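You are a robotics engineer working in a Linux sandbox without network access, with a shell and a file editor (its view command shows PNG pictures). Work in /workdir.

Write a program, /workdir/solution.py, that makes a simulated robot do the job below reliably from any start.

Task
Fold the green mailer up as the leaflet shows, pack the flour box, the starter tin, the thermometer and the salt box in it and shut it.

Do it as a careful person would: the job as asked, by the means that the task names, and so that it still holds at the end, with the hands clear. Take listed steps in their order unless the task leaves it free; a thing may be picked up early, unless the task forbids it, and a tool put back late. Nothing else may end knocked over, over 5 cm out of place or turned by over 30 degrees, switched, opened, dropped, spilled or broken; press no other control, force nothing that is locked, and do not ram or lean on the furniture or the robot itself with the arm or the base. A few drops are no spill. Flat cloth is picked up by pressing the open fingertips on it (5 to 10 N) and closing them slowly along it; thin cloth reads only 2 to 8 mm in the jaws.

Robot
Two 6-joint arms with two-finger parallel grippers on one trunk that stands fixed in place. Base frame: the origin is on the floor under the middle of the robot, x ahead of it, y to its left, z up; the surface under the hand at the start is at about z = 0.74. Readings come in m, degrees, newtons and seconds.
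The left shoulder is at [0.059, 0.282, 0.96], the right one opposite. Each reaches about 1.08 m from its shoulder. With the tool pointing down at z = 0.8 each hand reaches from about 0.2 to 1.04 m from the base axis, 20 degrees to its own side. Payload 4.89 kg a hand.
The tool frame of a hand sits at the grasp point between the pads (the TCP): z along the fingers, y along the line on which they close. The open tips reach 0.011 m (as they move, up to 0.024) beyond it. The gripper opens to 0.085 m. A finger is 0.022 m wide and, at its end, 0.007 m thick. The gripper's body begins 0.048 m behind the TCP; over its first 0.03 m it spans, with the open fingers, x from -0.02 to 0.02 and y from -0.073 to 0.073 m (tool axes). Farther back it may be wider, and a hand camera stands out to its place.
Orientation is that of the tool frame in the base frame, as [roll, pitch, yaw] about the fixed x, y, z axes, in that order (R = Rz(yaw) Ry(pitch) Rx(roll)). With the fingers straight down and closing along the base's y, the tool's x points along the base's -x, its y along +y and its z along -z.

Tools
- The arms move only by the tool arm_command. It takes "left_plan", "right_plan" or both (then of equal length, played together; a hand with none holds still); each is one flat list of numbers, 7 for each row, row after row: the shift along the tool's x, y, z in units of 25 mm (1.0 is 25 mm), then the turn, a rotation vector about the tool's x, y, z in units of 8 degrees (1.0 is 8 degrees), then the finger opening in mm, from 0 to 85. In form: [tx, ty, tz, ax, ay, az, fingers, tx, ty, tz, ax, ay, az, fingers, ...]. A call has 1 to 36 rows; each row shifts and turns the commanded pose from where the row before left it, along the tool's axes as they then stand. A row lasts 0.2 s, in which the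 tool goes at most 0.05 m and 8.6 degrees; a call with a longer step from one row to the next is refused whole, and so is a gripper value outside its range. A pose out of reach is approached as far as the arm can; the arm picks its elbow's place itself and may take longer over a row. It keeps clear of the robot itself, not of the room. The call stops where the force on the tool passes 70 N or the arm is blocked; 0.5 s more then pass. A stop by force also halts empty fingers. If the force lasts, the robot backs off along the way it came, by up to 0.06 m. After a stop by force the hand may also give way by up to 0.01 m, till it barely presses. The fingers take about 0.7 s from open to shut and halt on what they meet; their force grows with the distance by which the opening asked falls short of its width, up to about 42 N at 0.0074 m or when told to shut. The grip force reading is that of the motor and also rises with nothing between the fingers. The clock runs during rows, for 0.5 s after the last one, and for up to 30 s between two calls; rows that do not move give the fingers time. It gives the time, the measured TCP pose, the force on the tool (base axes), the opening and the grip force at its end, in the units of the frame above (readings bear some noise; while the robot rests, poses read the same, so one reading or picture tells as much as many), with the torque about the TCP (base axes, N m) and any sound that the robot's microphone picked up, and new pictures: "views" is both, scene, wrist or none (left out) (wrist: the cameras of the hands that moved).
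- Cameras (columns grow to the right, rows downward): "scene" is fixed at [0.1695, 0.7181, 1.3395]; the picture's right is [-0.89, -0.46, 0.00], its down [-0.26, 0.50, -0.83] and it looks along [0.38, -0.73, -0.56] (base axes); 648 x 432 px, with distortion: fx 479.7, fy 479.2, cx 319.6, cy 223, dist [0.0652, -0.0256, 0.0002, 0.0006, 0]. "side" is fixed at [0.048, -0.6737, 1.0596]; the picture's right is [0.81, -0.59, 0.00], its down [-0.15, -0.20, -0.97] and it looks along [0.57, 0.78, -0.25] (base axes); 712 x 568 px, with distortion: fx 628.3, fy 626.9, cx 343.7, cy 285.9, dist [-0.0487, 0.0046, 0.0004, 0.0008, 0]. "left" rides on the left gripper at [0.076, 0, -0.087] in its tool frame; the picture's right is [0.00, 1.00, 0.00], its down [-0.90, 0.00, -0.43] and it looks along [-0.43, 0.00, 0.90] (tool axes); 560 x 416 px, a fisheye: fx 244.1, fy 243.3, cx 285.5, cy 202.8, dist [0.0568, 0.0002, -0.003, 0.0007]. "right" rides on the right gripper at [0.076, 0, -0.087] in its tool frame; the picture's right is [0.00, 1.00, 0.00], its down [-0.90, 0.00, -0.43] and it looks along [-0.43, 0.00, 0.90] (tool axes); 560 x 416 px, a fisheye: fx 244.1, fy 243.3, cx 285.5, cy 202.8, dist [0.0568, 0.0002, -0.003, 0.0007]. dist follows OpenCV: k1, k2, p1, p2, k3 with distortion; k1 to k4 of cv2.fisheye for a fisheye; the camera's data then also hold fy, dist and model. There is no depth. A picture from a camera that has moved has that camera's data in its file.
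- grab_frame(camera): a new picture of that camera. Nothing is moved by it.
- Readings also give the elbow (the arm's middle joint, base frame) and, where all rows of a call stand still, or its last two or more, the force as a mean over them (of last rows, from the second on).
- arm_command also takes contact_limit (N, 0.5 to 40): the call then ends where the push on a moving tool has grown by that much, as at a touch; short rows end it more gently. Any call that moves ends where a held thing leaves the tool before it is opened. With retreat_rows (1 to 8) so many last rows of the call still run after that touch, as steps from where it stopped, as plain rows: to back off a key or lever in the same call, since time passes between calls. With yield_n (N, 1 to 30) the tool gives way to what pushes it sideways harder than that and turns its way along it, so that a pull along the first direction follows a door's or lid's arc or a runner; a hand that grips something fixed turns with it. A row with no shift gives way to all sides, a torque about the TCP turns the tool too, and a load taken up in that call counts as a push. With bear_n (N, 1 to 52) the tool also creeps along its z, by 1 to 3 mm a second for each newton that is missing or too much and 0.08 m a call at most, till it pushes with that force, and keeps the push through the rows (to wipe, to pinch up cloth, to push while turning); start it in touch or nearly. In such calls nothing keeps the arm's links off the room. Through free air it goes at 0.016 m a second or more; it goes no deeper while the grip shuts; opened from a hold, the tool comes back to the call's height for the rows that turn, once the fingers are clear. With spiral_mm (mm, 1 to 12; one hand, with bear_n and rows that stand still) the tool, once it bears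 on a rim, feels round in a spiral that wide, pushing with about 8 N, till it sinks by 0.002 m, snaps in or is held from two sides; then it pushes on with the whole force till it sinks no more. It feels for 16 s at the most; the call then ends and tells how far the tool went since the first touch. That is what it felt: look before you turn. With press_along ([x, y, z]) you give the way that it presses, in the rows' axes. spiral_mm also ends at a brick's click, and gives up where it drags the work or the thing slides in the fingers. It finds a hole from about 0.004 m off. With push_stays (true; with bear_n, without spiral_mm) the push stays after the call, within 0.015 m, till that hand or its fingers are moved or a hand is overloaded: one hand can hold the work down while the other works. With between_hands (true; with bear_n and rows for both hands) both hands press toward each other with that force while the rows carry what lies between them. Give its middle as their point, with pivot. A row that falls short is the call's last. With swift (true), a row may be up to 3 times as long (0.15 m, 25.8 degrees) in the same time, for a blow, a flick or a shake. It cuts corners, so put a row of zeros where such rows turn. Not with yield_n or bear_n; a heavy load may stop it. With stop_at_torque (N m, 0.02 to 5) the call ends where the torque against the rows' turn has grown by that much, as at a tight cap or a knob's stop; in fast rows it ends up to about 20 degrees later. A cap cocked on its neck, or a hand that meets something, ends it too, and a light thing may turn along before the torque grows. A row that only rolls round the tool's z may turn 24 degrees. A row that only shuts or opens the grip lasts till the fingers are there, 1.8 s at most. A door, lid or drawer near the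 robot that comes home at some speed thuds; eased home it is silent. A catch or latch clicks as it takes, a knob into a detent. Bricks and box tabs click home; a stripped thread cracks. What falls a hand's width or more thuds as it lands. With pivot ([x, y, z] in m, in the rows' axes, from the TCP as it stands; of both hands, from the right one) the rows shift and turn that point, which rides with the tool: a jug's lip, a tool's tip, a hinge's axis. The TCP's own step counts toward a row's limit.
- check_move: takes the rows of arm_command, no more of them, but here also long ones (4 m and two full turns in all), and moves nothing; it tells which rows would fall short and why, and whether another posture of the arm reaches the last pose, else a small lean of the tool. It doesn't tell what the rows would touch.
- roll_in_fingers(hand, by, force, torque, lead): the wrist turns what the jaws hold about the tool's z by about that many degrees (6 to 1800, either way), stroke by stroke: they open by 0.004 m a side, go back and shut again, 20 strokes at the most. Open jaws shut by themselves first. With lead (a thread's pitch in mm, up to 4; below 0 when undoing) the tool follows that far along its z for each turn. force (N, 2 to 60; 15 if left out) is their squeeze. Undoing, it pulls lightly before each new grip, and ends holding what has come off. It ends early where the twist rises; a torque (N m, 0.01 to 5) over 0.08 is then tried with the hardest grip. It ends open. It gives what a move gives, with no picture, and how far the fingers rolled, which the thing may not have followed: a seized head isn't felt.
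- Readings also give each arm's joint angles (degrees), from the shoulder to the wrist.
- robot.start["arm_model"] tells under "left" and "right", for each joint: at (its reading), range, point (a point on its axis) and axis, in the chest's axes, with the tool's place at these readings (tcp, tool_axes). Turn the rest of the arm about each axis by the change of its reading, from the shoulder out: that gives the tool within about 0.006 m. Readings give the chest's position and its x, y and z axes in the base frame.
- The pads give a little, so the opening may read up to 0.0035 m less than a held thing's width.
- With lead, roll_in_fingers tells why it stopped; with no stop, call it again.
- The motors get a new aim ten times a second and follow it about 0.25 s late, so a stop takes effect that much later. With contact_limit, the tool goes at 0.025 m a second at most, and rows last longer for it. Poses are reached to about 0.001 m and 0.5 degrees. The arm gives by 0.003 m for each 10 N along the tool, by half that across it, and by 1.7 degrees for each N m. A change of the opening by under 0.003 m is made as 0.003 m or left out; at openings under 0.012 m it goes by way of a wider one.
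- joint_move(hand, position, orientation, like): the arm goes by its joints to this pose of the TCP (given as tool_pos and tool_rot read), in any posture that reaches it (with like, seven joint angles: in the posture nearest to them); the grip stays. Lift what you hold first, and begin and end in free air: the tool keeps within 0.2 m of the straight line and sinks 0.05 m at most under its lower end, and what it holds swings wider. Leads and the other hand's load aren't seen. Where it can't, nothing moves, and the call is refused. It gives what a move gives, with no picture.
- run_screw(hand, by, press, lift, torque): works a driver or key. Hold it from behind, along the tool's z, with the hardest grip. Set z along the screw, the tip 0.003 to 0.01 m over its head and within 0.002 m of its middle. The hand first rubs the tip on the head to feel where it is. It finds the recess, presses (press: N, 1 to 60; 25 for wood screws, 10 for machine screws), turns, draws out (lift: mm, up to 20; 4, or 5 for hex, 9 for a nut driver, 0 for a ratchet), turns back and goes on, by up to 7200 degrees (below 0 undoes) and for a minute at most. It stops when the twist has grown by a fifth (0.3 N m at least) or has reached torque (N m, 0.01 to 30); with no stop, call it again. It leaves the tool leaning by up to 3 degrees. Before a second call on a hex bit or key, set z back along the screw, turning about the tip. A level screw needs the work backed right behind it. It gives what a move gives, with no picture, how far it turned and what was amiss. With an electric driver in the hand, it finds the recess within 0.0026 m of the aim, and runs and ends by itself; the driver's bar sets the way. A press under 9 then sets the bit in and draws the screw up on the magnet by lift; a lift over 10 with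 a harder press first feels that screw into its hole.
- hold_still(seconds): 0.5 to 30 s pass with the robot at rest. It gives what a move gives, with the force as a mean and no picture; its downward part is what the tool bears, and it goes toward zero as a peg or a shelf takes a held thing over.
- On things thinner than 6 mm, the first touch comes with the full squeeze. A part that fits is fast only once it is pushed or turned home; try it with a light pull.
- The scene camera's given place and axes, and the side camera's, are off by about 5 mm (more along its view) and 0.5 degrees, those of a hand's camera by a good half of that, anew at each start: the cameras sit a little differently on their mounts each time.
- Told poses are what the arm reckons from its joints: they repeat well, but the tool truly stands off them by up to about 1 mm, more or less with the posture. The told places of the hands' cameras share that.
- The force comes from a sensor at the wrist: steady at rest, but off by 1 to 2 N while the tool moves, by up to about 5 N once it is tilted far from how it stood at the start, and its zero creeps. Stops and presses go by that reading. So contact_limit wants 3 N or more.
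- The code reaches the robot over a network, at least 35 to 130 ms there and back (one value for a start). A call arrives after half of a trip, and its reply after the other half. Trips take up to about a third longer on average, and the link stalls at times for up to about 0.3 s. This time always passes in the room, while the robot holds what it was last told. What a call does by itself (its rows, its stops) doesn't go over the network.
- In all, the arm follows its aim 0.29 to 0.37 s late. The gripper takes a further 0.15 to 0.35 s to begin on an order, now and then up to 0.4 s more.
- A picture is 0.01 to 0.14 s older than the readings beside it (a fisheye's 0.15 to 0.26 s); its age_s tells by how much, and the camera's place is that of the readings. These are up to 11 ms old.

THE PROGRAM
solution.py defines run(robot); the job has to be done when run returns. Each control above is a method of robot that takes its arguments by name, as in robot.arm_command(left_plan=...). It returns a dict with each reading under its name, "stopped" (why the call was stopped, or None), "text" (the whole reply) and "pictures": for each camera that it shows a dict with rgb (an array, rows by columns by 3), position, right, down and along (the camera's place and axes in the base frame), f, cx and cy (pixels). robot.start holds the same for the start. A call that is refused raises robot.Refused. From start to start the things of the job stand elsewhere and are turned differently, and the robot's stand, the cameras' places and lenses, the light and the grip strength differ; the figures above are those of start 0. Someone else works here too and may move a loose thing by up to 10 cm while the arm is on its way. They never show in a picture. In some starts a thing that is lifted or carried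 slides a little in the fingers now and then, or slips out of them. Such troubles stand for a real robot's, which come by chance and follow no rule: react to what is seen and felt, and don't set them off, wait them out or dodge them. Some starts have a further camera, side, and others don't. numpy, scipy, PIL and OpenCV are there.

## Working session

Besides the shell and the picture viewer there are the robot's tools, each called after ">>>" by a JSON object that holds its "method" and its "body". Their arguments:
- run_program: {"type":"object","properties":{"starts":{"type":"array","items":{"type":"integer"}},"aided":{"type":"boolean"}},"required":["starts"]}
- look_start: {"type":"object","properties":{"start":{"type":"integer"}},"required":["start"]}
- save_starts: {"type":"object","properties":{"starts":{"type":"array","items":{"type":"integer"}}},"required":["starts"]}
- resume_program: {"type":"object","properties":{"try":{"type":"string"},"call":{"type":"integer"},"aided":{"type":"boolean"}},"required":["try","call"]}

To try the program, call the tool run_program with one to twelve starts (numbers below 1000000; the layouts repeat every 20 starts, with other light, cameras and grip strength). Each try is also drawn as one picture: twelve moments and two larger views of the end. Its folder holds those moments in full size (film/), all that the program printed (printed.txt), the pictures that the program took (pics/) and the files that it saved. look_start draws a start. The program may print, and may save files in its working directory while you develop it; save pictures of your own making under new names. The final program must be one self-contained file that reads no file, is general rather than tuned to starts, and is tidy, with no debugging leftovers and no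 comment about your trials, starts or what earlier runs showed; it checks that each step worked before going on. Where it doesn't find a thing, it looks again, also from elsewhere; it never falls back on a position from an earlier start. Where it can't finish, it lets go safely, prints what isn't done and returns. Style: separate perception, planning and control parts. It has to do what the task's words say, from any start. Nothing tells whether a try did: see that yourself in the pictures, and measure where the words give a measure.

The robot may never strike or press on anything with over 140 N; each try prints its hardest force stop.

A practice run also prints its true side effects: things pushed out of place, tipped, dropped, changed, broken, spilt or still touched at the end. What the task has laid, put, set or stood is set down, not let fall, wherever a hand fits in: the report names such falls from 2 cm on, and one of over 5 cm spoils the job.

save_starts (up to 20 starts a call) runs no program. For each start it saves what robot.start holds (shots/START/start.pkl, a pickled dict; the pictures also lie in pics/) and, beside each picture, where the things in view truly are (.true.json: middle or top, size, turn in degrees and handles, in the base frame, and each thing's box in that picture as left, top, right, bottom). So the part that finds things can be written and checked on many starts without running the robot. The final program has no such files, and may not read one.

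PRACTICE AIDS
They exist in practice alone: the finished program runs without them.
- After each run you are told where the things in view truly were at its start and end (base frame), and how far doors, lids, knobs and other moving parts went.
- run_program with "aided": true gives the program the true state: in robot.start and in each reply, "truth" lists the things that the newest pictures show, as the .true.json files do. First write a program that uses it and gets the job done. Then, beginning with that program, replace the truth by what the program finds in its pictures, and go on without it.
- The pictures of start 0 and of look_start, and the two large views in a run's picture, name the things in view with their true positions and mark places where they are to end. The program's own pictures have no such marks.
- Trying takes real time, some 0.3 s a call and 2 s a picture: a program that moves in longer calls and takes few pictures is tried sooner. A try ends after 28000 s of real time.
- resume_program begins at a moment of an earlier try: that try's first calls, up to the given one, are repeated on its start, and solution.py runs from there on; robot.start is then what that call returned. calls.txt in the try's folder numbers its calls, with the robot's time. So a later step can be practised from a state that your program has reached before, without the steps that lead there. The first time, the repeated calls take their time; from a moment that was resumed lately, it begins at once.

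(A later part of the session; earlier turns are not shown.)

```bash
cd /workdir; cat src/geo.py src/plan.py
```

```text
"""Folds the green mailer, packs the four things in it and shuts it.

Lengths are in millimetres and angles in degrees. A pose is (TCP, rotation, opening). A side is 1 (left) or -1 (right).
The mailer's frame has its origin on the table under the middle of the base, x toward the lid and z up.
"""
import copy
import re
from collections import namedtuple
from contextlib import suppress

import cv2
import numpy as np
from scipy.spatial import cKDTree
from scipy.spatial.transform import Rotation

HAND = {1: 'left', -1: 'right'}
UP = np.array([0.0, 0.0, 1.0])
TABLE = 740.0


# ---------------------------------------------------------------- geometry

def V(*values):
    return np.array(values, float)


def unit(v):
    return np.asarray(v, float) / np.linalg.norm(v)


def sin(degrees):
    return np.sin(np.radians(degrees))


def cos(degrees):
    return np.cos(np.radians(degrees))


def turn(*vector):
    """Rotation matrix of a rotation vector in degrees."""
    return cv2.Rodrigues(np.radians(V(*vector)))[0]


def rotation_vector(R):
    return Rotation.from_matrix(R).as_rotvec(degrees=True)


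def attitude(spin=0, lean_x=0, lean_y=0):
    """Fingers down, spun about the vertical, then with the wrist leaning toward +x and +y."""
    return turn(-lean_y, lean_x, 0) @ turn(0, 0, spin) @ np.diag([-1.0, 1.0, -1.0])


def tip_length(gap):
    """How far the fingertips reach beyond the TCP at this opening."""
    return np.sqrt(57.5 ** 2 - (gap / 2 - 6) ** 2) - 33


def tip_at(point, R, gap, x=0, y=0):
    """Pose (TCP, rotation, opening) that puts the point (x, y) of the fingertips' plane at `point`."""
    return np.asarray(point, float) - R @ V(x, y, tip_length(gap)), R, gap


def shifted(pose, x=0, y=0, z=0):
    return pose[0] + V(x, y, z), pose[1], pose[2]


def backed(pose, distance):
    """The pose drawn back along the fingers."""
    return pose[0] - pose[1][:, 2] * distance, pose[1], pose[2]


def opened(pose, gap):
    return pose[0], pose[1], gap


def separation(a, b):
    """The distance and the angle between two poses."""
    return V(np.linalg.norm(b[0] - a[0]), np.linalg.norm(rotation_vector(a[1].T @ b[1])))


def outline_points(polygon, spacing):
    polygon = np.asarray(polygon, float)
    return np.vstack([np.linspace(a, b, int(np.linalg.norm(b - a) / spacing) + 2)[:-1]
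                      for a, b in zip(polygon, np.roll(polygon, -1, 0))])


def finger_parts(gap, side):
    """Surface points of one finger, of its outer link and of its inner link, in the tool frame."""
    g, z = gap / 2, tip_length(gap)
    knuckle = np.interp(gap, [0, 85], [61, 73])
    parts = [(11, 1.5, [(g, z), (g + 7, z), (g + 7, z - 6), (g + 14, z - 12), (g + 14, z - 37), (g, z - 37)]),
             (14, 4, [(g, z - 37), (g + 14, z - 30), (g + 31, z - 48), (knuckle, -62), (knuckle - 5, -80), (35, -85)]),
             (19, 4, [(g + 2, z - 42), (g + 12, z - 42), (19, -77), (7, -77)])]
    return [np.vstack([np.c_[np.full(len(p), x), side * p[:, 0], p[:, 1]] for x in (-half, 0, half)])
            for half, spacing, polygon in parts for p in [outline_points(polygon, spacing)]]


def finger_points(gap, sides=(1, -1)):
    return np.vstack([part for side in sides for part in finger_parts(gap, side)])


def body_points():
    """Surface points of the gripper's body, the wrist and the camera in the tool frame."""
    ring = np.array([(cos(a), sin(a)) for a in range(0, 360, 15)])
    shells = [(28, -66), (38, -78)] + [(40, z) for z in range(-90, -150, -12)] + [(45, z) for z in range(-150, -300, -15)]
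    camera = [(x, y, z) for x in (45, 70, 95) for y in (-22, 0, 22) for z in (-80, -100, -120)]
    plug = [(-65, y, z) for y in (-15, 15) for z in (-75, -105)]
    palm = [(x, y, -48) for x in (-20, 20) for y in (-26, 0, 26)]
    return np.vstack([np.c_[r * ring, np.full(len(ring), z)] for r, z in shells] + [camera, plug, palm])


BODY = body_points()


def hand_points(pose):
    p, R, gap = pose
    return p + np.vstack([finger_points(gap), BODY]) @ R.T


CARD = 3.0


def mailer_panels():
    """name: (parent, point of the crease, direction away from the crease, outline), as the blank lies flat."""
    def box(x0, x1, y0, y1):
        return [(x0, y0), (x1, y0), (x1, y1), (x0, y1)]
    notch = [(-112.5 + 11.5 * sin(a), 11.5 * cos(a)) for a in range(0, 181, 30)]
    tuck = [(217.5, 79.5)] + [(247.5 + 21.5 * sin(a), 58 + 21.5 * cos(a)) for a in range(0, 91, 15)]
    ear = [(58, 92), (58, 137.5), (62, 141.5), (94.5, 141.5), (108.5, 117.5), (110.2, 92)]
    wing = [(115, 82.5), (116.3, 92), (119.5, 99), (127, 109), (137.5, 118.5), (160, 133), (193.5, 133), (212, 82.5)]
    panels = {
        'base': (None, (-54.3, 0), (1, 0), box(-54.3, 54.3, -94, 94)),
        'front': ('base', (-54.3, 0), (-1, 0), [(-54.3, -92), (-54.3, 92), (-112.5, 92)] + notch + [(-112.5, -92)]),
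        'back': ('base', (54.3, 0), (1, 0), box(54.3, 112.5, -92, 92)),
        'lid': ('back', (112.5, 0), (1, 0), box(112.5, 217.5, -84.5, 84.5)),
        'tuck': ('lid', (217.5, 0), (1, 0), tuck + [(x, -y) for x, y in tuck[::-1]])}
    for side, tag in HAND.items():
        for name, parent, y, outline in (
                ('front ear', 'front', 92, [(-x, y) for x, y in ear]),
                ('back ear', 'back', 92, ear),
                ('wing', 'lid', 82.5, wing),
                ('outer', 'base', 94, box(-55.8, 55.8, 94, 152.7)),
                ('top', tag + ' outer', 151.2, box(-51.5, 51.5, 151.2, 158.7)),
                ('inner', tag + ' top', 158.7, [(-51.3, 158.7), (51.3, 158.7), (48.7, 216), (-48.7, 216)])):
            panels[f'{tag} {name}'] = (parent, (0, side * y), (0, side), [(a, side * b) for a, b in outline])
    return panels


PANELS = mailer_panels()
BUILT = {'front': 90, 'back': 90, **{f'{tag} {name}': 90 for tag in HAND.values()
                                     for name in ('front ear', 'back ear', 'outer', 'top', 'inner')}}

# `place` is (y, height) in the mailer; `tilt` leans the hand away from the side wall while it sets the thing down.
Item = namedtuple('Item', 'name colour length width height round place tilt')
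ITEMS = (Item('flour box', 'blue', 70, 46, 17, False, (33, 0), 7),
         Item('starter tin', 'white', 51, 51, 18, True, (36, 17), 4),
         Item('thermometer', 'red', 48, 48, 17, False, (-32, 0), 7),
         Item('salt box', 'white', 55, 38, 17, False, (-32, 17), 0))


def panel_frames(angles):
    """For each panel, the (R, t) that takes a point of the flat blank to its place in the mailer's frame."""
    frames = {None: (np.eye(3), np.zeros(3))}
    for name, (parent, crease, away, _) in PANELS.items():
        R, t = frames[parent]
        if angles.get(name):
            fold, crease = turn(*(V(away[1], -away[0], 0) * angles[name])), V(*crease, CARD / 2)
            R, t = R @ fold, t + R @ (crease - fold @ crease)
        frames[name] = R, t
    return frames


def on_panel(name, angles, flat):
    R, t = panel_frames(angles)[name]
    return np.asarray(flat, float) @ R.T + t


def within(polygon, points):
    """Which of the 2-D points lie inside the polygon."""
    a = np.asarray(polygon, float)
    b = np.roll(a, -1, 0)
    x, y = points[:, :1], points[:, 1:2]
    crossing = (a[:, 1] > y) != (b[:, 1] > y)
    return (crossing & (x < a[:, 0] + (y - a[:, 1]) * (b[:, 0] - a[:, 0]) / (b[:, 1] - a[:, 1] + 1e-9))).sum(1) % 2 == 1


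def behind(names, angles, spot, R, gap=0, side=0, extra=0):
    """Pose in which a finger (side 0: both), aimed at this spot of the flat blank, just touches the panels' outside."""
    names = [names] if isinstance(names, str) else names
    Q, t = panel_frames(angles)[names[0]]
    pose = tip_at(Q @ V(*spot, 0) + t, R, gap, y=side * (gap / 2 + 3.5))
    fingers = finger_points(gap, (side,) if side else (1, -1))
    flat = (pose[0] + fingers @ R.T - t) @ Q
    depth = flat[np.any([within(PANELS[name][3], flat) for name in names], 0), 2]
    return pose[0] - Q[:, 2] * ((depth.max() if len(depth) else 0) - extra), R, gap


# ---------------------------------------------------------------- planning (all poses in the mailer's frame)

# A fold: the poses that bend the crease, the seconds for which it is held so that it sets, and the way out.
Stroke = namedtuple('Stroke', 'push dwell leave')
WALLS_UP = {'front': 90, 'back': 90}
EDGE_PUSH = 11
EDGE_GIVE = EDGE_PUSH / 2.3


def pause(pose):
    return [pose] * 3


def in_rows(starts, paths, step):
    """Cuts the hands' paths into equally many rows, none longer than `step` or 8 degrees."""
    rows, now = {side: [] for side in paths}, dict(starts)
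    for i in range(max(map(len, paths.values()))):
        goals = {side: path[min(i, len(path) - 1)] for side, path in paths.items()}
        count = int(max(max(separation(now[side], goal) / (step, 8)) for side, goal in goals.items()) + 0.999) or 1
        for side, (q, Q, gap) in goals.items():
            p, R, _ = now[side]
            rows[side] += [(p + (q - p) * share, R @ turn(*(rotation_vector(R.T @ Q) * share)), gap)
                           for share in np.arange(1, count + 1) / count]
        now.update(goals)
    return rows


def look_pose(side, lead):
    return V(30 if side == lead else -60, side * 215, 250), attitude(0, 15), 20


def overhead_pose(side):
    """The camera turned inward and looking straight down."""
    return V(20, side * 130, 200), attitude(90 * side, 0, 25 * side), 85


def beside(side, pose):
    """A place on the hand's own side, clear of the mailer however it is folded, turned as for this pose."""
    x, y, z = pose[0]
    return V(np.clip(x, -40, 100) if side * y < 235 else x, side * max(side * y, 235), max(z, 190)), pose[1], pose[2]


def clearance(pose, mailer):
    """How near a hand in this pose comes to the mailer's edges."""
    edges = (mailer.carry(BORDER[0], np.c_[BORDER[1], np.zeros(len(BORDER[1]))]) - mailer.origin) @ mailer.axes
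    return cKDTree(edges).query(hand_points(pose))[0].min()


def handier_place(mailer, things):
    """The (x, y, yaw) in the base frame, in easy reach of both arms, to which the mailer can slide past these things."""
    now = V(*(mailer.place[key] for key in ('x', 'y', 'yaw')))
    outline = cKDTree(BORDER[1])

    def cost(place):
        seen_from_mailer = [(thing[:2] - (x, y)) @ turn(0, 0, yaw)[:2, :2]
                            for x, y, yaw in np.linspace(now, place, 4)[1:] for thing in things]
        crowding = max(0, 48 - outline.query(seen_from_mailer)[0].min()) if things else 0
        return np.sum(np.abs((place - (600, 0, 0)) / (60, 70, 13)) ** 3) + (crowding / 6) ** 2

    places = [V(now[0] + x, now[1] + y, now[2] * share)
              for x in range(-45, 106, 15) for y in range(-80, 81, 20) for share in np.linspace(0, 1, 7)]
    best = min(places, key=cost)
    return best if cost(best) < cost(now) - 1.2 else None


def base_hold():
    return tip_at(V(12, 0, CARD), attitude(0, 22), 85, x=-11)


def flap_hold(side):
    return tip_at(V(0, side * 185, CARD), attitude(-90 * side, 0, 30 * side), 76, x=11)


def rim_hold(side):
    return tip_at(V(-17, side * 95.5, 60.2), attitude(-90 * side, 0, 20 * side), 43, x=-3.5)


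def wall_grip(side, gap, roll=0):
    """The jaws round the front wall, with the mailer rolled about its bottom edge on that hand's side."""
    p, R, _ = tip_at(V(-54.3, 35 * side, 34), attitude(-90 * side, 0, 32 * side), 0)
    rolled, edge = turn(-side * roll, 0, 0), V(0, 94 * side, 0)
    return edge + rolled @ (p - edge), rolled @ R, gap


def high_grip(side, gap):
    """The jaws round the top of the front wall, clear of the packed things and of a folded wing."""
    return opened(tip_at(V(-54.3, 26 * side, 44), attitude(-90 * side, 0, 12 * side), 0), gap)


def at_front_edge(side, table, near, far, lean=0):
    """Both fingertips facing the front wall's free edge, each at (distance inside that edge, height over the table)."""
    dx, dz = np.subtract(near, far)
    spread = V(dx, side * np.sqrt(57 ** 2 - dx ** 2 - dz ** 2), dz)
    R = turn(*np.degrees(np.cross((0, side, 0), spread / 57))) @ attitude(0, -lean)
    return tip_at(V(far[0] - 112.5, -side * 28.5, far[1] + table) + spread / 2, R, 50, x=-11)


def edge_push(side, table, depth):
    return at_front_edge(side, table, (depth, -0.3), (depth - 5, 1))


def scoop_path(side, table, depth):
    """One finger drags the flat front wall's edge up, the other gets in lower and lifts the wall to 75 degrees."""
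    def under(angle):
        x, _, z = on_panel('front', {'front': angle}, (-112.5, 0, 0))
        lean, trailing = np.interp(z, [8, 28], [0, 30]), np.interp(z, [18, 32], [1, 0])
        slope = max(angle, 90 - lean)
        tip = (V(x + 112.5 + depth - EDGE_GIVE, z) + np.interp(z, [25, 60], [6.5, 12]) * V(cos(slope), -sin(slope))
               + np.interp(angle + lean, [50, 90], [EDGE_GIVE, 0]) * V(cos(angle), -sin(angle)))
        return at_front_edge(side, table, tip + trailing * V(-5, 7.5), tip, lean)

    handover = [at_front_edge(side, table, (depth + near, 9), (depth + far, 1.5))
                for near, far in ((0.5, -5), (-2, 0.35), (-4.5, 0.35))]
    lift = [under(angle) for angle in (*np.linspace(8, 43, 14)[1:], *range(47, 76, 4))]
    back = under(45)
    return handover, lift, [under(65), under(55), back, shifted(back, -15, 0, 10), shifted(back, -25, 40 * side, 90)]


def seesaw_press(side, angle):
    """One finger presses the creased front wall flat, which tips the rest of the blank up against the other."""
    R = attitude(-90 * side, -13)
    path = [tip_at(on_panel('front', {'front': a}, (-94.3, 30 * side, CARD)), R, 85, y=-49.5 * np.sign(R[0, 1]))
            for a in np.linspace(angle + 14, 0, 7)]
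    return [shifted(path[0], z=5), *path, shifted(path[-1], z=-3), shifted(path[-1], z=-6)]


def lid_lift(side):
    """Gets a finger under the tuck flap of the tipped blank and creases the back wall."""
    R = attitude(-90 * side, 0, 50 * side)
    start = tip_at(V(232, 60 * side, 42), R, 0)
    arc = [behind(['tuck', 'lid', f'{HAND[side]} wing'], {'base': 22, 'back': a, 'lid': min(a / 1.5, 9)}, (252, 56 * side), R)
           for a in range(0, 81, 5)]
    way_in = [shifted(start, -60, 130 * side, 120), *pause(shifted(start, 0, 90 * side)), shifted(start, 0, 45 * side, -6)]
    return Stroke([*way_in, *pause(start), *arc], 1,
                  [*arc[-3:-10:-2], shifted(arc[-9], 10, 30 * side), shifted(arc[-9], 0, 120 * side, 20)])


def back_stroke(side, angle):
    """Pushes the lid up and over from behind, slides down it to the back wall and folds that far over."""
    def push(a, distance):
        R = attitude(-90 * side, np.interp(a, [70, 110, 125, 150], [0, 20, 15, 5]), side * np.interp(a, [70, 115], [50, 12]))
        bend = np.interp(distance, [58, 200], [0, 9]) * np.clip((a - angle) / 40, 0, 1)
        panels = 'back' if distance < 58 else ['lid', 'tuck', f'{HAND[side]} wing']
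        spot = 54.3 + distance, side * np.interp(a, [80, 115], [56, 0])
        return behind(panels, {'back': a, 'lid': bend}, spot, R, extra=1.5 * (distance < 100))

    start, end = push(angle - 12, 198), push(124, 48)[0]
    way_in = [shifted(start, -60, 130 * side, 100), *pause(shifted(start, 0, 80 * side))]
    over = [push(a, 198) for a in np.arange(angle - 12, 116, 6)]
    slide = [push(np.interp(distance, [48, 198], [128, 116]), distance) for distance in range(183, 47, -15)]
    way_out = [(end + V(x, y * side, z), attitude(-90 * side, lean_x, lean_y * side), 0)
               for x, y, z, lean_x, lean_y in ((45, 0, 15, 25, 40), (75, 70, 30, 25, 45), (75, 160, 60, 0, 30))]
    return Stroke([*way_in, *over, *slide, *(push(a, 48) for a in range(132, 169, 3))], 12,
                  [*(push(a, 48) for a in range(164, 123, -8)), *way_out])


def front_stroke(side, angle):
    def push(a):
        R = attitude(0, np.interp(a, [20, 90, 150], [-35, -25, -15]), 10 * side)
        pose = behind('front', {'front': a}, (-100.3, -20 * side), R, extra=1.5 * (a > 100))
        return backed(pose, max(0, 3 - hand_points(pose)[:, 2].min()) / -R[2, 2])

    start = shifted(push(angle - 8), -10)
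    over = [push(a) for a in (*np.arange(angle - 8, 130, 6), *range(132, 169, 3))]
    return Stroke([shifted(start, z=100), *pause(shifted(start, z=20)), *pause(start), *over], 14,
                  [*(push(a) for a in range(162, 69, -10)), shifted(push(72), -20, 20 * side, 90)])


def ear_stroke(side, wall):
    """Sweeps the ear of the front or back wall from its outside round to the inside of the mailer."""
    name, way = f'{HAND[side]} {wall} ear', 1 if wall == 'back' else -1

    def push(a):
        angles = {'front': 90, 'back': np.interp(a, [30, 130], [92, 80]), name: a}
        lean_x = np.interp(a, [-40, 0, 100], [10, 0, -12] if wall == 'back' else [-20, -10, 0])
        R = attitude(0, lean_x, side * (48 if wall == 'back' else 25))
        return behind(name, angles, (way * 80, side * np.interp(a, [30, 100], [128, 124])), R)

    start = push(-65)
    way_in = [shifted(start, 15 * way, 90 * side, 110), shifted(start, 15 * way, 70 * side, 15), shifted(start, 15 * way)]
    return Stroke([*way_in, *(push(a) for a in range(-65, 156, 10))], 2,
                  [*(push(a) for a in range(143, 70, -12)), backed(shifted(push(71), 0, 5 * side), 100)])


def upright_stroke(side, angle):
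    """Nudges a back wall that leans outward upright again, by way of the lid."""
    def push(a):
        return behind(['lid', f'{HAND[side]} wing'], {'back': a}, (150, 95 * side), attitude(0, 10, 45 * side))

    start = push(angle - 12)
    return Stroke([shifted(start, 0, 120 * side, 40), shifted(start, 0, 80 * side), start,
                   *(push(a) for a in np.linspace(angle - 6, 98, 9))], 1, [*pause(start), shifted(start, 0, 110 * side, 10)])


def under_side_flap(side):
    pose = tip_at(V(-8, 192 * side, 31), attitude(0, -8, 60 * side), 0)
    return [shifted(pose, 0, 40 * side, 100), shifted(pose, 0, 60 * side), pose]


def side_wall_path(side, outer, top, inner):
    """Raises the side wall from these angles and rolls its inner panel over the ears, down to the base."""
    tag = HAND[side]

    def push(a, b, c, distance, lean, gap):
        angles = {**WALLS_UP, f'{tag} outer': a, f'{tag} top': b, f'{tag} inner': c}
        return behind(f'{tag} inner', angles, (-8, side * (158.7 + distance)), attitude(0, -8, side * lean), gap, -side)

    rise = [push(a, max(top, 7), max(inner, 7), 40, np.interp(a, [35, 85], [60, 0]), np.interp(a, [60, 85], [0, 42]))
            for a in np.arange(90, max(outer - 15, 19), -5)[::-1]]
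    roll = [push(91, b, max(inner, 12), np.interp(b, [20, 78], [42, 36]), 0, 42) for b in np.arange(78, max(top, 13), -8)[::-1]]
    return rise + pause(rise[-1]) + roll


def astride_side_wall(side, gap, height, grip=None):
    """One finger just outside the side wall and the other inside it, with their tips at this height."""
    pose = tip_at(V(-8, side * (95.5 + (gap > 12) - gap / 2), height), attitude(0, -8), gap)
    return opened(pose, gap if grip is None else grip)


def on_side_wall(side):
    return tip_at(V(-7, 90 * side, 60), attitude(0, -14), 0, x=11)


def wing_stroke(side):
    name = f'{HAND[side]} wing'

    def push(a):
        angles = {**BUILT, 'lid': 9 * cos(a) * np.clip(a / 15, 0, 1), name: a}
        return behind(name, angles, (164.5, side * 121.5), attitude(0, np.interp(a, [0, 100], [0, -12]), 48 * side))

    start = push(-15)
    way_in = [shifted(start, 10, 90 * side, 70), shifted(start, 10, 50 * side), start]
    return Stroke([*way_in, *(push(a) for a in range(-10, 171, 10))], 18,
                  [*(push(a) for a in range(163, 66, -12)), backed(shifted(push(67), 0, 5 * side), 80)])


def pick_pose(item, centre, yaw):
    """The open jaws across the item, their tips a little above the table."""
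    return opened(tip_at(V(*centre[:2], 6), turn(0, 0, yaw) @ attitude(0, -14), item.width), item.width + 22)


def finger_room(item, centre, yaw):
    """The places, level with the item's top, through which the open fingers come down."""
    grid = [(x, side * (item.width / 2 + y), 0) for side in HAND for x in range(-15, 16, 5) for y in range(12, 33, 4)]
    return V(*centre[:2], item.height) + np.array(grid) @ turn(0, 0, yaw).T


def place_pose(item):
    y, height = item.place
    R = turn(np.sign(y) * item.tilt, 0, 0) @ attitude(0, -14)
    return opened(tip_at(V(0, y, CARD + height + 6 + item.width / 2 * sin(item.tilt)), R, item.width), item.width - 5)


def carry_path(side, pick, place):
    """From the table round the standing lid to the side of the mailer, low over the other things."""
    (x, y, _), R, gap = pick
    y = side * max(side * y, 260)
    return [shifted(pick, z=38), (V(x, y, 66), R, gap), (V(-10, y, 66), place[1], gap), (V(-10, side * 210, 66), place[1], gap)]


def over_wall(side, place):
    _, R, gap = place
    return [*pause((V(-10, side * 190, 108), R, gap)), shifted(place, z=108 - place[0][2])]


def lid_down(side, lid, tuck):
    """Brings the lid down by its tuck flap, goes over the flap's edge and draws that up and in, which creases the flap."""
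    def on_flap(a):
        angles = {**BUILT, 'lid': a, 'tuck': max(tuck, np.clip(a / 5, 0, 3))}
        spot = 217.5 + np.interp(a, [64, 86], [30, 46]), 8 * side
        return behind('tuck', angles, spot, attitude(0, np.interp(a, [10, 50], [15, 0])), 30)

    def at_edge(x, z, lean):
        return backed(tip_at(V(x, 8 * side, z), attitude(0, lean), 30, x=-11), -14)

    down = [on_flap(a) for a in np.arange(86, lid - 16, -6)[::-1]]
    draw = [at_edge(*spot) for spot in ((-88, 32, 0), (-84, 44, 0), (-77, 57, 0), (-67, 70, -3), (-56, 80, -6), (-40, 84, -14))]
    way_in = [shifted(down[0], 15, 150 * side, 10), shifted(down[0], 15, 0, 10)]
    way_out = [shifted(draw[-1], x, 0, z) for x, z in ((-25, 5), (-50, 30), (-50, 75))]
    return way_in + down, pause(draw[0]) + draw[1:] + pause(draw[-1]) + way_out


def tuck_in(side):
    """Curls the creased tuck flap under with a fingertip and drags it down inside the front wall."""
    spots = ((-60, 158, -35), (-60, 143, -35), (-65, 120, -35), (-62, 103, -33), (-55, 97, -30), (-47, 96, -27),
             (-39.5, 95, -25), *[(-33.5, 92, -25)] * 3, (-36.5, 83, -22), (-38.5, 74, -20), *[(-40.5, 66.5, -18)] * 3)
    path = [tip_at(V(x, 8 * side, z), attitude(0, lean), 30, x=-11) for x, z, lean in spots]
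    return path + [shifted(path[-1], -12, 0, 3), shifted(path[-1], -12, 0, 55)]


def on_lid(side):
    return tip_at(V(-36, 8 * side, 61.2), attitude(0, -10), 30, x=11)
```

```bash
cd /workdir; cat src/see.py; cat dev/shim.py
```

```text
# ---------------------------------------------------------------- perception

class Mailer:
    """Where the mailer is taken to be, and how far each crease is folded."""

    def __init__(self, x, y, yaw):
        self.place = {'x': x, 'y': y, 'z': TABLE, 'yaw': yaw}
        self.angles = dict.fromkeys(PANELS, 0.0)

    @property
    def origin(self):
        return V(self.place['x'], self.place['y'], self.place['z'])

    @property
    def axes(self):
        return turn(0, 0, self.place['yaw'])

    def to_base(self, pose):
        return self.origin + self.axes @ pose[0], self.axes @ pose[1], pose[2]

    def from_base(self, pose):
        return (pose[0] - self.origin) @ self.axes, self.axes.T @ pose[1], pose[2]

    def frames(self):
        """Rotations and shifts, panel by panel, from the flat blank to the base frame."""
        frames, axes = panel_frames(self.angles), self.axes
        return (axes @ np.array([frames[name][0] for name in PANELS]),
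                self.origin + np.array([frames[name][1] for name in PANELS]) @ axes.T)

    def carry(self, panels, flat):
        """Base-frame places of points of the flat blank, each on the panel with that index."""
        R, t = self.frames()
        return np.einsum('nij,nj->ni', R[panels], flat) + t[panels]


def border_table():
    """Points round all panels: the panel's index, the point, and the way along the border."""
    borders = [outline_points(outline, 5) for *_, outline in PANELS.values()]
    along = np.vstack([np.roll(border, -1, 0) - border for border in borders])
    panels = np.concatenate([np.full(len(border), i) for i, border in enumerate(borders)])
    return panels, np.vstack(borders), along


BORDER = border_table()


class Eye:
    """What has been learnt of one hand's camera: the table's colour in it, and how far its mount is off."""

    def __init__(self, picture):
        pixels = picture['rgb'][20:220, 120:440].reshape(-1, 3).astype(float)
        wood = (pixels[:, 0] > pixels[:, 1]) & (pixels[:, 1] > 1.08 * pixels[:, 2])
        self.table_colour = np.median(pixels[wood] if wood.any() else pixels, 0)
        self.error = np.zeros(6)


class View:
    """One picture of a hand's camera, with colours measured against the table's."""

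    def __init__(self, picture, eye, pose, other_hand):
        self.eye, self.picture = eye, picture
        self.position = np.asarray(picture['position'], float) * 1000
        self.axes = np.array([picture['right'], picture['down'], picture['along']], float)
        self.colour = (cv2.GaussianBlur(picture['rgb'].astype(np.float32), (0, 0), 0.7) + 3) / np.float32(eye.table_colour + 3)
        self.open = self.unhidden(pose, other_hand)
        green_over_red, blue_over_green = hues(self.colour)
        self.green = (green_over_red > 0.3) & (blue_over_green < 0.22)
        self.vote = np.where(self.green, 1, -1) * self.open

    def unhidden(self, own_hand, other_hand):
        """Pixels that lie in the lens's circle and are covered by neither hand."""
        mask = np.zeros(self.colour.shape[:2], np.uint8)
        cv2.circle(mask, (round(self.picture['cx']), round(self.picture['cy'])), 272, 1, -1)
        for (p, R, gap), body in ((own_hand, BODY[np.hypot(*BODY[:, :2].T) < 39]), (other_hand, BODY)):
            for part in [body] + [part for side in HAND for part in finger_parts(gap, side)]:
                cv2.fillConvexPoly(mask, cv2.convexHull(np.int32(self.project(p + part @ R.T))), 0)
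        return cv2.erode(mask, np.ones((13, 13), np.uint8), borderValue=0) > 0

    def project(self, points):
        error, picture = self.eye.error, self.picture
        local = ((points - self.position) @ self.axes.T - error[:3]) @ turn(*error[3:])
        radius = np.hypot(local[..., 0], local[..., 1]) + 1e-9
        angle = np.minimum(np.arctan2(radius, local[..., 2]), 1.7)
        bent = angle * np.polyval([*picture['dist'][::-1], 1], angle ** 2)
        return local[..., :2] * (bent / radius)[..., None] * (picture['f'], picture['fy']) + (picture['cx'], picture['cy'])

    def visible_border(self, mailer):
        """The border points on those faces of the panels that are turned to the camera."""
        panels, points, _ = BORDER
        R, t = mailer.frames()
        inner_face = np.einsum('ni,ni->n', self.position - t, R[:, :, 2]) > CARD / 2
        return np.c_[points, CARD * inner_face[panels]]

    def cover(self, mailer):
        """The pixels that the mailer would fill."""
        panels = BORDER[0]
        pixels = np.int32(16 * self.project(mailer.carry(panels, self.visible_border(mailer))))
        mask = np.zeros(self.colour.shape[:2], np.uint8)
        for i in range(len(PANELS)):
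            cv2.fillPoly(mask, [pixels[panels == i]], 1, shift=4)
        return mask

    def from_above(self, centre, span, step=1.0):
        """Colours and visibility of a level square round a point; columns run along x, rows along y."""
        offsets = np.arange(-span, span + 1, step)
        pixels = self.project(centre + np.dstack([*np.meshgrid(offsets, offsets), np.zeros((len(offsets),) * 2)]))
        return sample(self.colour, pixels), sample(self.open, pixels) > 0.99


def hues(colour):
    """How much greener than red, and bluer than green, a colour is than the table's."""
    logs = np.log(np.maximum(colour, 1e-3))
    return logs[..., 1] - logs[..., 0], logs[..., 2] - logs[..., 1]


def sample(image, pixels):
    """Interpolated values of the image at a 2-D array of pixels; zero outside it."""
    return cv2.remap(np.float32(image), np.float32(pixels), None, cv2.INTER_LINEAR)


def silhouette_edges(view, mailer, reach):
    """Matches points of the mailer's silhouette with the nearest end of the green across it.

    Gives their panels, places on the blank, normals in the picture and matched pixels, and how many were sought.
    """
    panels, _, along = BORDER
    flat = view.visible_border(mailer) + np.c_[along / 2, np.zeros(len(along))]
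    pixels = view.project(mailer.carry(panels, flat))
    tangent = view.project(mailer.carry(panels, flat + np.c_[along / 10, np.zeros(len(along))])) - pixels
    normal = tangent[:, ::-1] * (1, -1) / (np.linalg.norm(tangent, axis=1, keepdims=True) + 1e-9)

    def across(image, distances):
        return sample(image, pixels[:, None] + normal[:, None] * np.asarray(distances, float)[:, None])

    covered = across(view.cover(mailer), (-5, -2.5, 2.5, 5))
    balance = covered @ (1, 1, -1, -1)
    normal *= np.where(balance < 0, -1, 1)[:, None]
    sought = (np.abs(balance) > 1.9) & (across(view.open, (-3, 0, 3)).min(1) > 0.99)
    distances = np.arange(-reach - 3, reach + 3.1, 0.5)
    greenness = across(view.colour[..., 1] - view.colour[..., 0], distances)
    green, clear = across(view.green, distances) > 0.5, across(view.open, distances) > 0.99
    fall = greenness[:, :-2] - greenness[:, 2:]
    before, peak, after = fall[:, 4:-6], fall[:, 5:-5], fall[:, 6:-4]
    edge = (peak > before) & (peak >= after) & (peak > 0.012) & green[:, 1:-11] & ~green[:, 11:-1] & clear[:, 11:-1]
    nearest = np.argmax(edge * peak / (1 + np.abs(distances[6:-6]) / 3), 1)
    rows = np.flatnonzero(sought & edge.any(1))
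    before, peak, after = (values[rows, nearest[rows]] for values in (before, peak, after))
    offset = distances[6:-6][nearest[rows]] + 0.25 * (after - before) / (2 * peak - before - after)
    return panels[rows], flat[rows], normal[rows], pixels[rows] + normal[rows] * offset[:, None], sought.sum()


def fit(views, mailer, creases=(), cameras=False, reaches=(16, 10, 6, 4, 3, 3)):
    """Moves the mailer's place, these creases and perhaps the cameras' mounts till its silhouette fits the views.

    Gives, for each view, the share of the silhouette that then lies on an edge of the green.
    """
    unknowns = [(mailer.place, 'x', 30), (mailer.place, 'y', 30), (mailer.place, 'yaw', 15)]
    unknowns += [(mailer.angles, name, 6) for name in creases]
    if cameras:
        unknowns += [(mailer.place, 'z', 1.5)]
        unknowns += [(eye.error, i, 2.5 if i < 3 else 0.3) for eye in {view.eye for view in views} for i in range(6)]
    spread = np.array([sigma for *_, sigma in unknowns])
    moved = np.zeros(len(unknowns))
    for reach in reaches:
        edges = [silhouette_edges(view, mailer, reach) for view in views]

        def misses():
            return np.concatenate([np.sum((view.project(mailer.carry(panels, flat)) - pixels) * normal, 1)
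                                   for view, (panels, flat, normal, pixels, _) in zip(views, edges)])

        miss, slopes = misses(), []
        for holder, key, _ in unknowns:
            holder[key] += 0.05
            slopes.append((misses() - miss) / 0.05)
            holder[key] -= 0.05
        slopes, step = np.array(slopes).T, np.zeros(len(unknowns))
        for _ in range(5):
            weighted = slopes.T / (1 + ((miss + slopes @ step) / (reach / 5)) ** 2)
            step = -np.linalg.solve(weighted @ slopes + np.diag(spread ** -2.0), weighted @ miss + moved / spread ** 2)
        for (holder, key, _), change in zip(unknowns, step):
            holder[key] += change
        moved += step
    close = np.split(np.abs(misses()) < 1.5, np.cumsum([len(edge[0]) for edge in edges]))
    return [hits.sum() / max(edge[-1], 20) for hits, edge in zip(close, edges)]


def search(views, mailer, span, swing):
    """Puts the mailer, folded as it is, where most of it falls on green, within this distance and turn of its place."""
    panels, points, _ = BORDER
    middles = np.array([points[panels == i].mean(0) for i in range(len(PANELS))])
    inner = np.c_[0.85 * points + 0.15 * middles[panels], np.full(len(points), CARD / 2)]
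    shape = ((mailer.carry(panels, inner) - mailer.origin) @ mailer.axes)[::7]
    votes = [cv2.GaussianBlur(np.float32(view.vote), (0, 0), 3) for view in views]
    for span, swing, steps in ((span, swing, round(span / 9) + 1), (18, 7, 7)):
        offsets = np.linspace(-span, span, steps)
        places = mailer.origin + np.array([(x, y, 0) for x in offsets for y in offsets])
        yaws = mailer.place['yaw'] + np.linspace(-swing, swing, max(round(swing / 4), 5))
        scores = [sum(sample(vote, view.project(places[:, None] + shape @ turn(0, 0, yaw).T)).sum(1)
                      for view, vote in zip(views, votes)) for yaw in yaws]
        best_yaw, best_place = np.unravel_index(np.argmax(scores), np.shape(scores))
        mailer.place.update(x=places[best_place, 0], y=places[best_place, 1], yaw=yaws[best_yaw])


def agreement(views, mailer):
    """Green pixels less other pixels in the area that the mailer would fill."""
    return sum(np.sum(view.vote * view.cover(mailer)) for view in views)


def choose(views, mailer, choices):
    """Folds some creases in that one of these ways which agrees best with the views; in doubt, they stay as they are."""
    choices, scores = [{name: mailer.angles[name] for name in choices[0]}, *choices], []
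    for angles in choices:
        mailer.angles.update(angles)
        scores.append(agreement(views, mailer) - 60 * (angles != choices[0]))
    mailer.angles.update(choices[int(np.argmax(scores))])


def locate(views, mailer, doubts):
    """Brings the mailer's place and angles into line with the views, and tells how well they then fit."""
    def refined(trial):
        fit(views, trial, reaches=(16, 10, 6))
        for choices in doubts:
            choose(views, trial, choices)
        loose = [name for name in ('front', 'back', 'lid', 'tuck', 'left wing', 'right wing') if trial.angles[name] > 10]
        return np.mean(fit(views, trial, loose)), trial

    def after_search():
        trial = copy.deepcopy(mailer)
        search(views, trial, 130, 36)
        return refined(trial)

    support, best = refined(copy.deepcopy(mailer))
    if support < 0.6:
        support, best = max((support, best), after_search(), key=lambda result: result[0])
    mailer.place, mailer.angles = best.place, best.angles
    return support


def displaced(view, mailer):
    """Whether the view shows the mailer clearly elsewhere than it is taken to be."""
    trial = copy.deepcopy(mailer)
    if fit([view], trial)[0] < 0.4:
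        search([view], trial, 130, 36)
        fit([view], trial)
    shift = np.linalg.norm(trial.origin - mailer.origin) + 1.5 * abs(trial.place['yaw'] - mailer.place['yaw'])
    return shift > 7 and agreement([view], trial) > 1.03 * agreement([view], mailer)


def table_colour(view, mailer):
    """The usual colour in the picture at some distance round the flat blank."""
    cover = view.cover(mailer)
    ring = cv2.dilate(cover, np.ones((51, 51), np.uint8)) > cv2.dilate(cover, np.ones((21, 21), np.uint8))
    return np.median(view.picture['rgb'][ring & view.open], 0)


Sighting = namedtuple('Sighting', 'centre yaw')


def item_mask(colour, item):
    green_over_red, blue_over_green = hues(colour)
    if item.colour == 'blue':
        return (green_over_red > 0.18) & (blue_over_green > 0.27)
    if item.colour == 'red':
        return green_over_red < -0.22
    table = cv2.medianBlur(np.uint8(np.clip(colour[..., 2] * 100, 0, 255)), 121) / 100
    return (colour[..., 2] > 1.2 * table) & (blue_over_green > 0.05) & (np.abs(green_over_red - 0.05) < 0.25)


def patches(mask):
    """Convex hulls of the mask's patches, each alone and joined with its close neighbours."""
    for bridge in (5, 25):
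        count, labels, boxes, _ = cv2.connectedComponentsWithStats(cv2.dilate(mask, np.ones((bridge, bridge), np.uint8)))
        for label, (x, y, width, height, _) in list(enumerate(boxes))[1:count]:
            window = np.s_[y:y + height, x:x + width]
            yield cv2.convexHull(cv2.findNonZero(mask[window] * (labels[window] == label))) + np.int32((x, y))


def find_item(view, item, around, span):
    """Where the item stands, if its top lies within this distance of a point at the top's height; else None."""
    colour, seen = view.from_above(around, span + 60)
    mask = cv2.medianBlur(np.uint8(item_mask(colour, item) & seen), 3)
    best, least = None, 15
    for hull in patches(mask):
        middle, (length, width), yaw = cv2.minAreaRect(hull)
        filled = cv2.contourArea(hull) / max(length * width, 1)
        middle = around[:2] - span - 60 + middle
        if item.colour != 'white':
            flank = (view.position[:2] - middle) * item.height / (view.position[2] - around[2])
            middle -= flank / 2
            length, width = (length, width) - np.abs(flank @ turn(0, 0, yaw)[:2, :2])
        if length < width:
            length, width, yaw = width, length, yaw + 90
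        misfit = abs(length - item.length) + abs(width - item.width) + 35 * abs(filled - (0.8 if item.round else 0.94))
        if misfit < least and np.abs(middle - around[:2]).max() <= span:
            best, least = Sighting(V(*middle, around[2] - item.height), yaw), misfit
    return best


def clutter(view, points):
    """The share of these points, taken level with the things' tops, at which the view doesn't show bare table."""
    green_over_red, blue_over_green = hues(sample(view.colour, view.project(points)[None]))
    return np.mean((np.abs(green_over_red) > 0.15) | (np.abs(blue_over_green) > 0.1))


# ================= DEV SHIM
import builtins as _b, traceback as _tb
_LOG=open('log.txt','w')
def print(*a):
    _b.print(*a,file=_LOG,flush=True)
    if str(a[0]).startswith(('FAILED','Stopped','The mailer')): _b.print(*a)
np.set_printoptions(precision=1, suppress=True, linewidth=200)
SHORT={'front':'F','back':'B','lid':'L','tuck':'T',**{f'{h} {n}':h[0]+t for h in HAND.values() for n,t in (('front ear','fe'),('back ear','be'),('outer','o'),('top','t'),('inner','i'),('wing','w'))}}
TRUE={'front':'front wall','back':'back wall','lid':'lid','tuck':'tuck flap',**{f'{h} {n}':f'{h} {t}' for h in HAND.values() for n,t in (('front ear','front ear'),('back ear','back ear'),('outer','outer wall'),('top','wall top'),('inner','inner wall'),('wing','lid wing'))}}
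class Spy:
    def __init__(s,r): s.r=r; s.n=0; s.truth={}; s.start=r.start; s.Refused=r.Refused; s.t=0; s.peak=0; s.job=None
    def __getattr__(s,name):
        def f(**k):
            s.n+=1; rep=getattr(s.r,name)(**k); s.t=rep.get('time_s',s.t)
            for t in rep.get('truth') or []: s.truth[t['name']]=t
            if name=='check_move': print('   check:',rep['text'][:300])
            if name=='arm_command':
                extra=[l[:200] for l in rep['text'].split('\n') if not l.startswith(('left_','right_','chest','time_s','left joints','right joints','stopped','stops so far'))]
                why=rep['stopped']
                if extra or why: print(f'   [{s.n}]',extra or '',(why or '')[:70])
                if VERBOSE and s.job: print(f'     [{s.n}]',' '.join(f"{h[0]} {s.job.mailer.from_base((V(*rep[h+'_tool_pos'])*1000,np.eye(3),0))[0]} F{V(*rep[h+'_contact_force'])@s.job.mailer.axes} g{rep[h+'_opening']*1000:.1f}" for h in HAND.values() if h+'_plan' in k))
            return rep
        return f
VERBOSE=1
def true_place(T):
    m=T.get('green mailer')
    if not m: return None
    piv={'front wall':(-54.3,0),'back wall':(54.3,0),'left outer wall':(0,94),'right outer wall':(0,-94)}
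    P=[(V(0,0),m['centre'])]+[(V(*q),T['green mailer '+k]['pivot']) for k,q in piv.items() if 'pivot' in T.get('green mailer '+k,{})]
    a=np.array([complex(*p[0]) for p in P]); w=np.array([complex(*p[1][:2])*1000 for p in P])
    y0=np.exp(1j*np.radians(m['yaw']+90)); y0*=np.sign(y0.real); r=np.sum((w-w.mean())*np.conj(a-a.mean()))+y0*12000; r/=abs(r)
    o=(w-a*r).mean(); return V(o.real,o.imag,np.degrees(np.angle(r)))
SUPPORT=[]
_locate=locate
def locate(*a):
    q=_locate(*a); SUPPORT.append(q); return q
_look=Job.look
def look(job,*doubts):
    spy=job.hands.robot; spy.truth={}; SUPPORT.clear()
    try: _look(job,*doubts)
    finally:
        m=job.mailer; T=spy.truth; p=true_place(T)
        err='' if p is None else f"err {(V(m.place['x']-p[0],m.place['y']-p[1],0)@m.axes)[:2]} {m.place['yaw']-p[2]:.1f}"
        A=[]
        for k,v in SHORT.items():
            t=T.get('green mailer '+TRUE[k],{}).get('now'); e=m.angles[k]
            if abs(e)>2 or (t is not None and abs(t)>2): A.append(f'{v}={e:.0f}'+('' if t is None else f'/{t:.0f}'))
        print(f"LOOK [{spy.n}] t{spy.t:.0f} q {np.round(SUPPORT,2).tolist()} at {m.place['x']:.1f} {m.place['y']:.1f} {m.place['yaw']:.1f} {err} |",' '.join(A))
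        print('      STATE',spy.n,repr(dict(place={k:float(v) for k,v in m.place.items()},angles={k:round(float(v),2) for k,v in m.angles.items() if v},lead=job.lead,done=sorted(job.done),
              eyes={s:(np.round(e.error,3).tolist(),np.round(e.table_colour,1).tolist()) for s,e in job.hands.eyes.items()},aim={s:(a[0].tolist(),a[1].tolist(),float(a[2])) for s,a in job.hands.aim.items()})))
Job.look=look
def _traced(name):
    f=getattr(Job,name)
    def g(job,*a):
        spy=job.hands.robot; print(f'DO [{spy.n}] {name}',*[getattr(x,'name',x) for x in a if not callable(x)])
        try: return f(job,*a)
        except Failed as e: print(f'FAILED [{spy.n}] {name}: {e}'); raise
    setattr(Job,name,g)
for _n in ('crease_front','crease_back','raise_wall','slide_into_reach','fold_ears','right_back_wall','roll_side_wall','fold_wing','shut_lid','pack'): _traced(_n)
_sight=Job.sight
def sight(job,view,item,around,span):
    f=_sight(job,view,item,around,span); t=job.hands.robot.truth.get(item.name); m=job.mailer
    print(f'   sight {item.name} span {span}:',f and (f.centre[:2],round(f.yaw)),'true',t and (((V(*t['centre'])*1000-m.origin)@m.axes),round(t['yaw']-m.place['yaw']),t['tilt']))
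    return f
Job.sight=sight
RESUME=None
_run=run
_init=Job.__init__
def init(job,robot):
    robot.job=job
    if RESUME: robot.start=dict(robot.start,pictures={h:{'rgb':np.full((416,560,3),100,np.uint8)} for h in HAND.values()})
    _init(job,robot)
    if RESUME:
        R=RESUME; job.mailer.place.update(R['place']); job.mailer.angles.update(R['angles']); job.lead=R['lead']; job.done=set(R['done'])
        for s in HAND:
            job.hands.eyes[s].error[:]=R['eyes'][s][0]; job.hands.eyes[s].table_colour=V(*R['eyes'][s][1]); a=R['aim'][s]; job.hands.aim[s]=(V(*a[0]),np.array(a[1]),a[2])
        robot.n=R['call']; job.find_mailer=job.look
Job.__init__=init
def run(robot):
    try: _run(Spy(robot))
    except Exception: print('FAILED',_tb.format_exc()[-900:])
```

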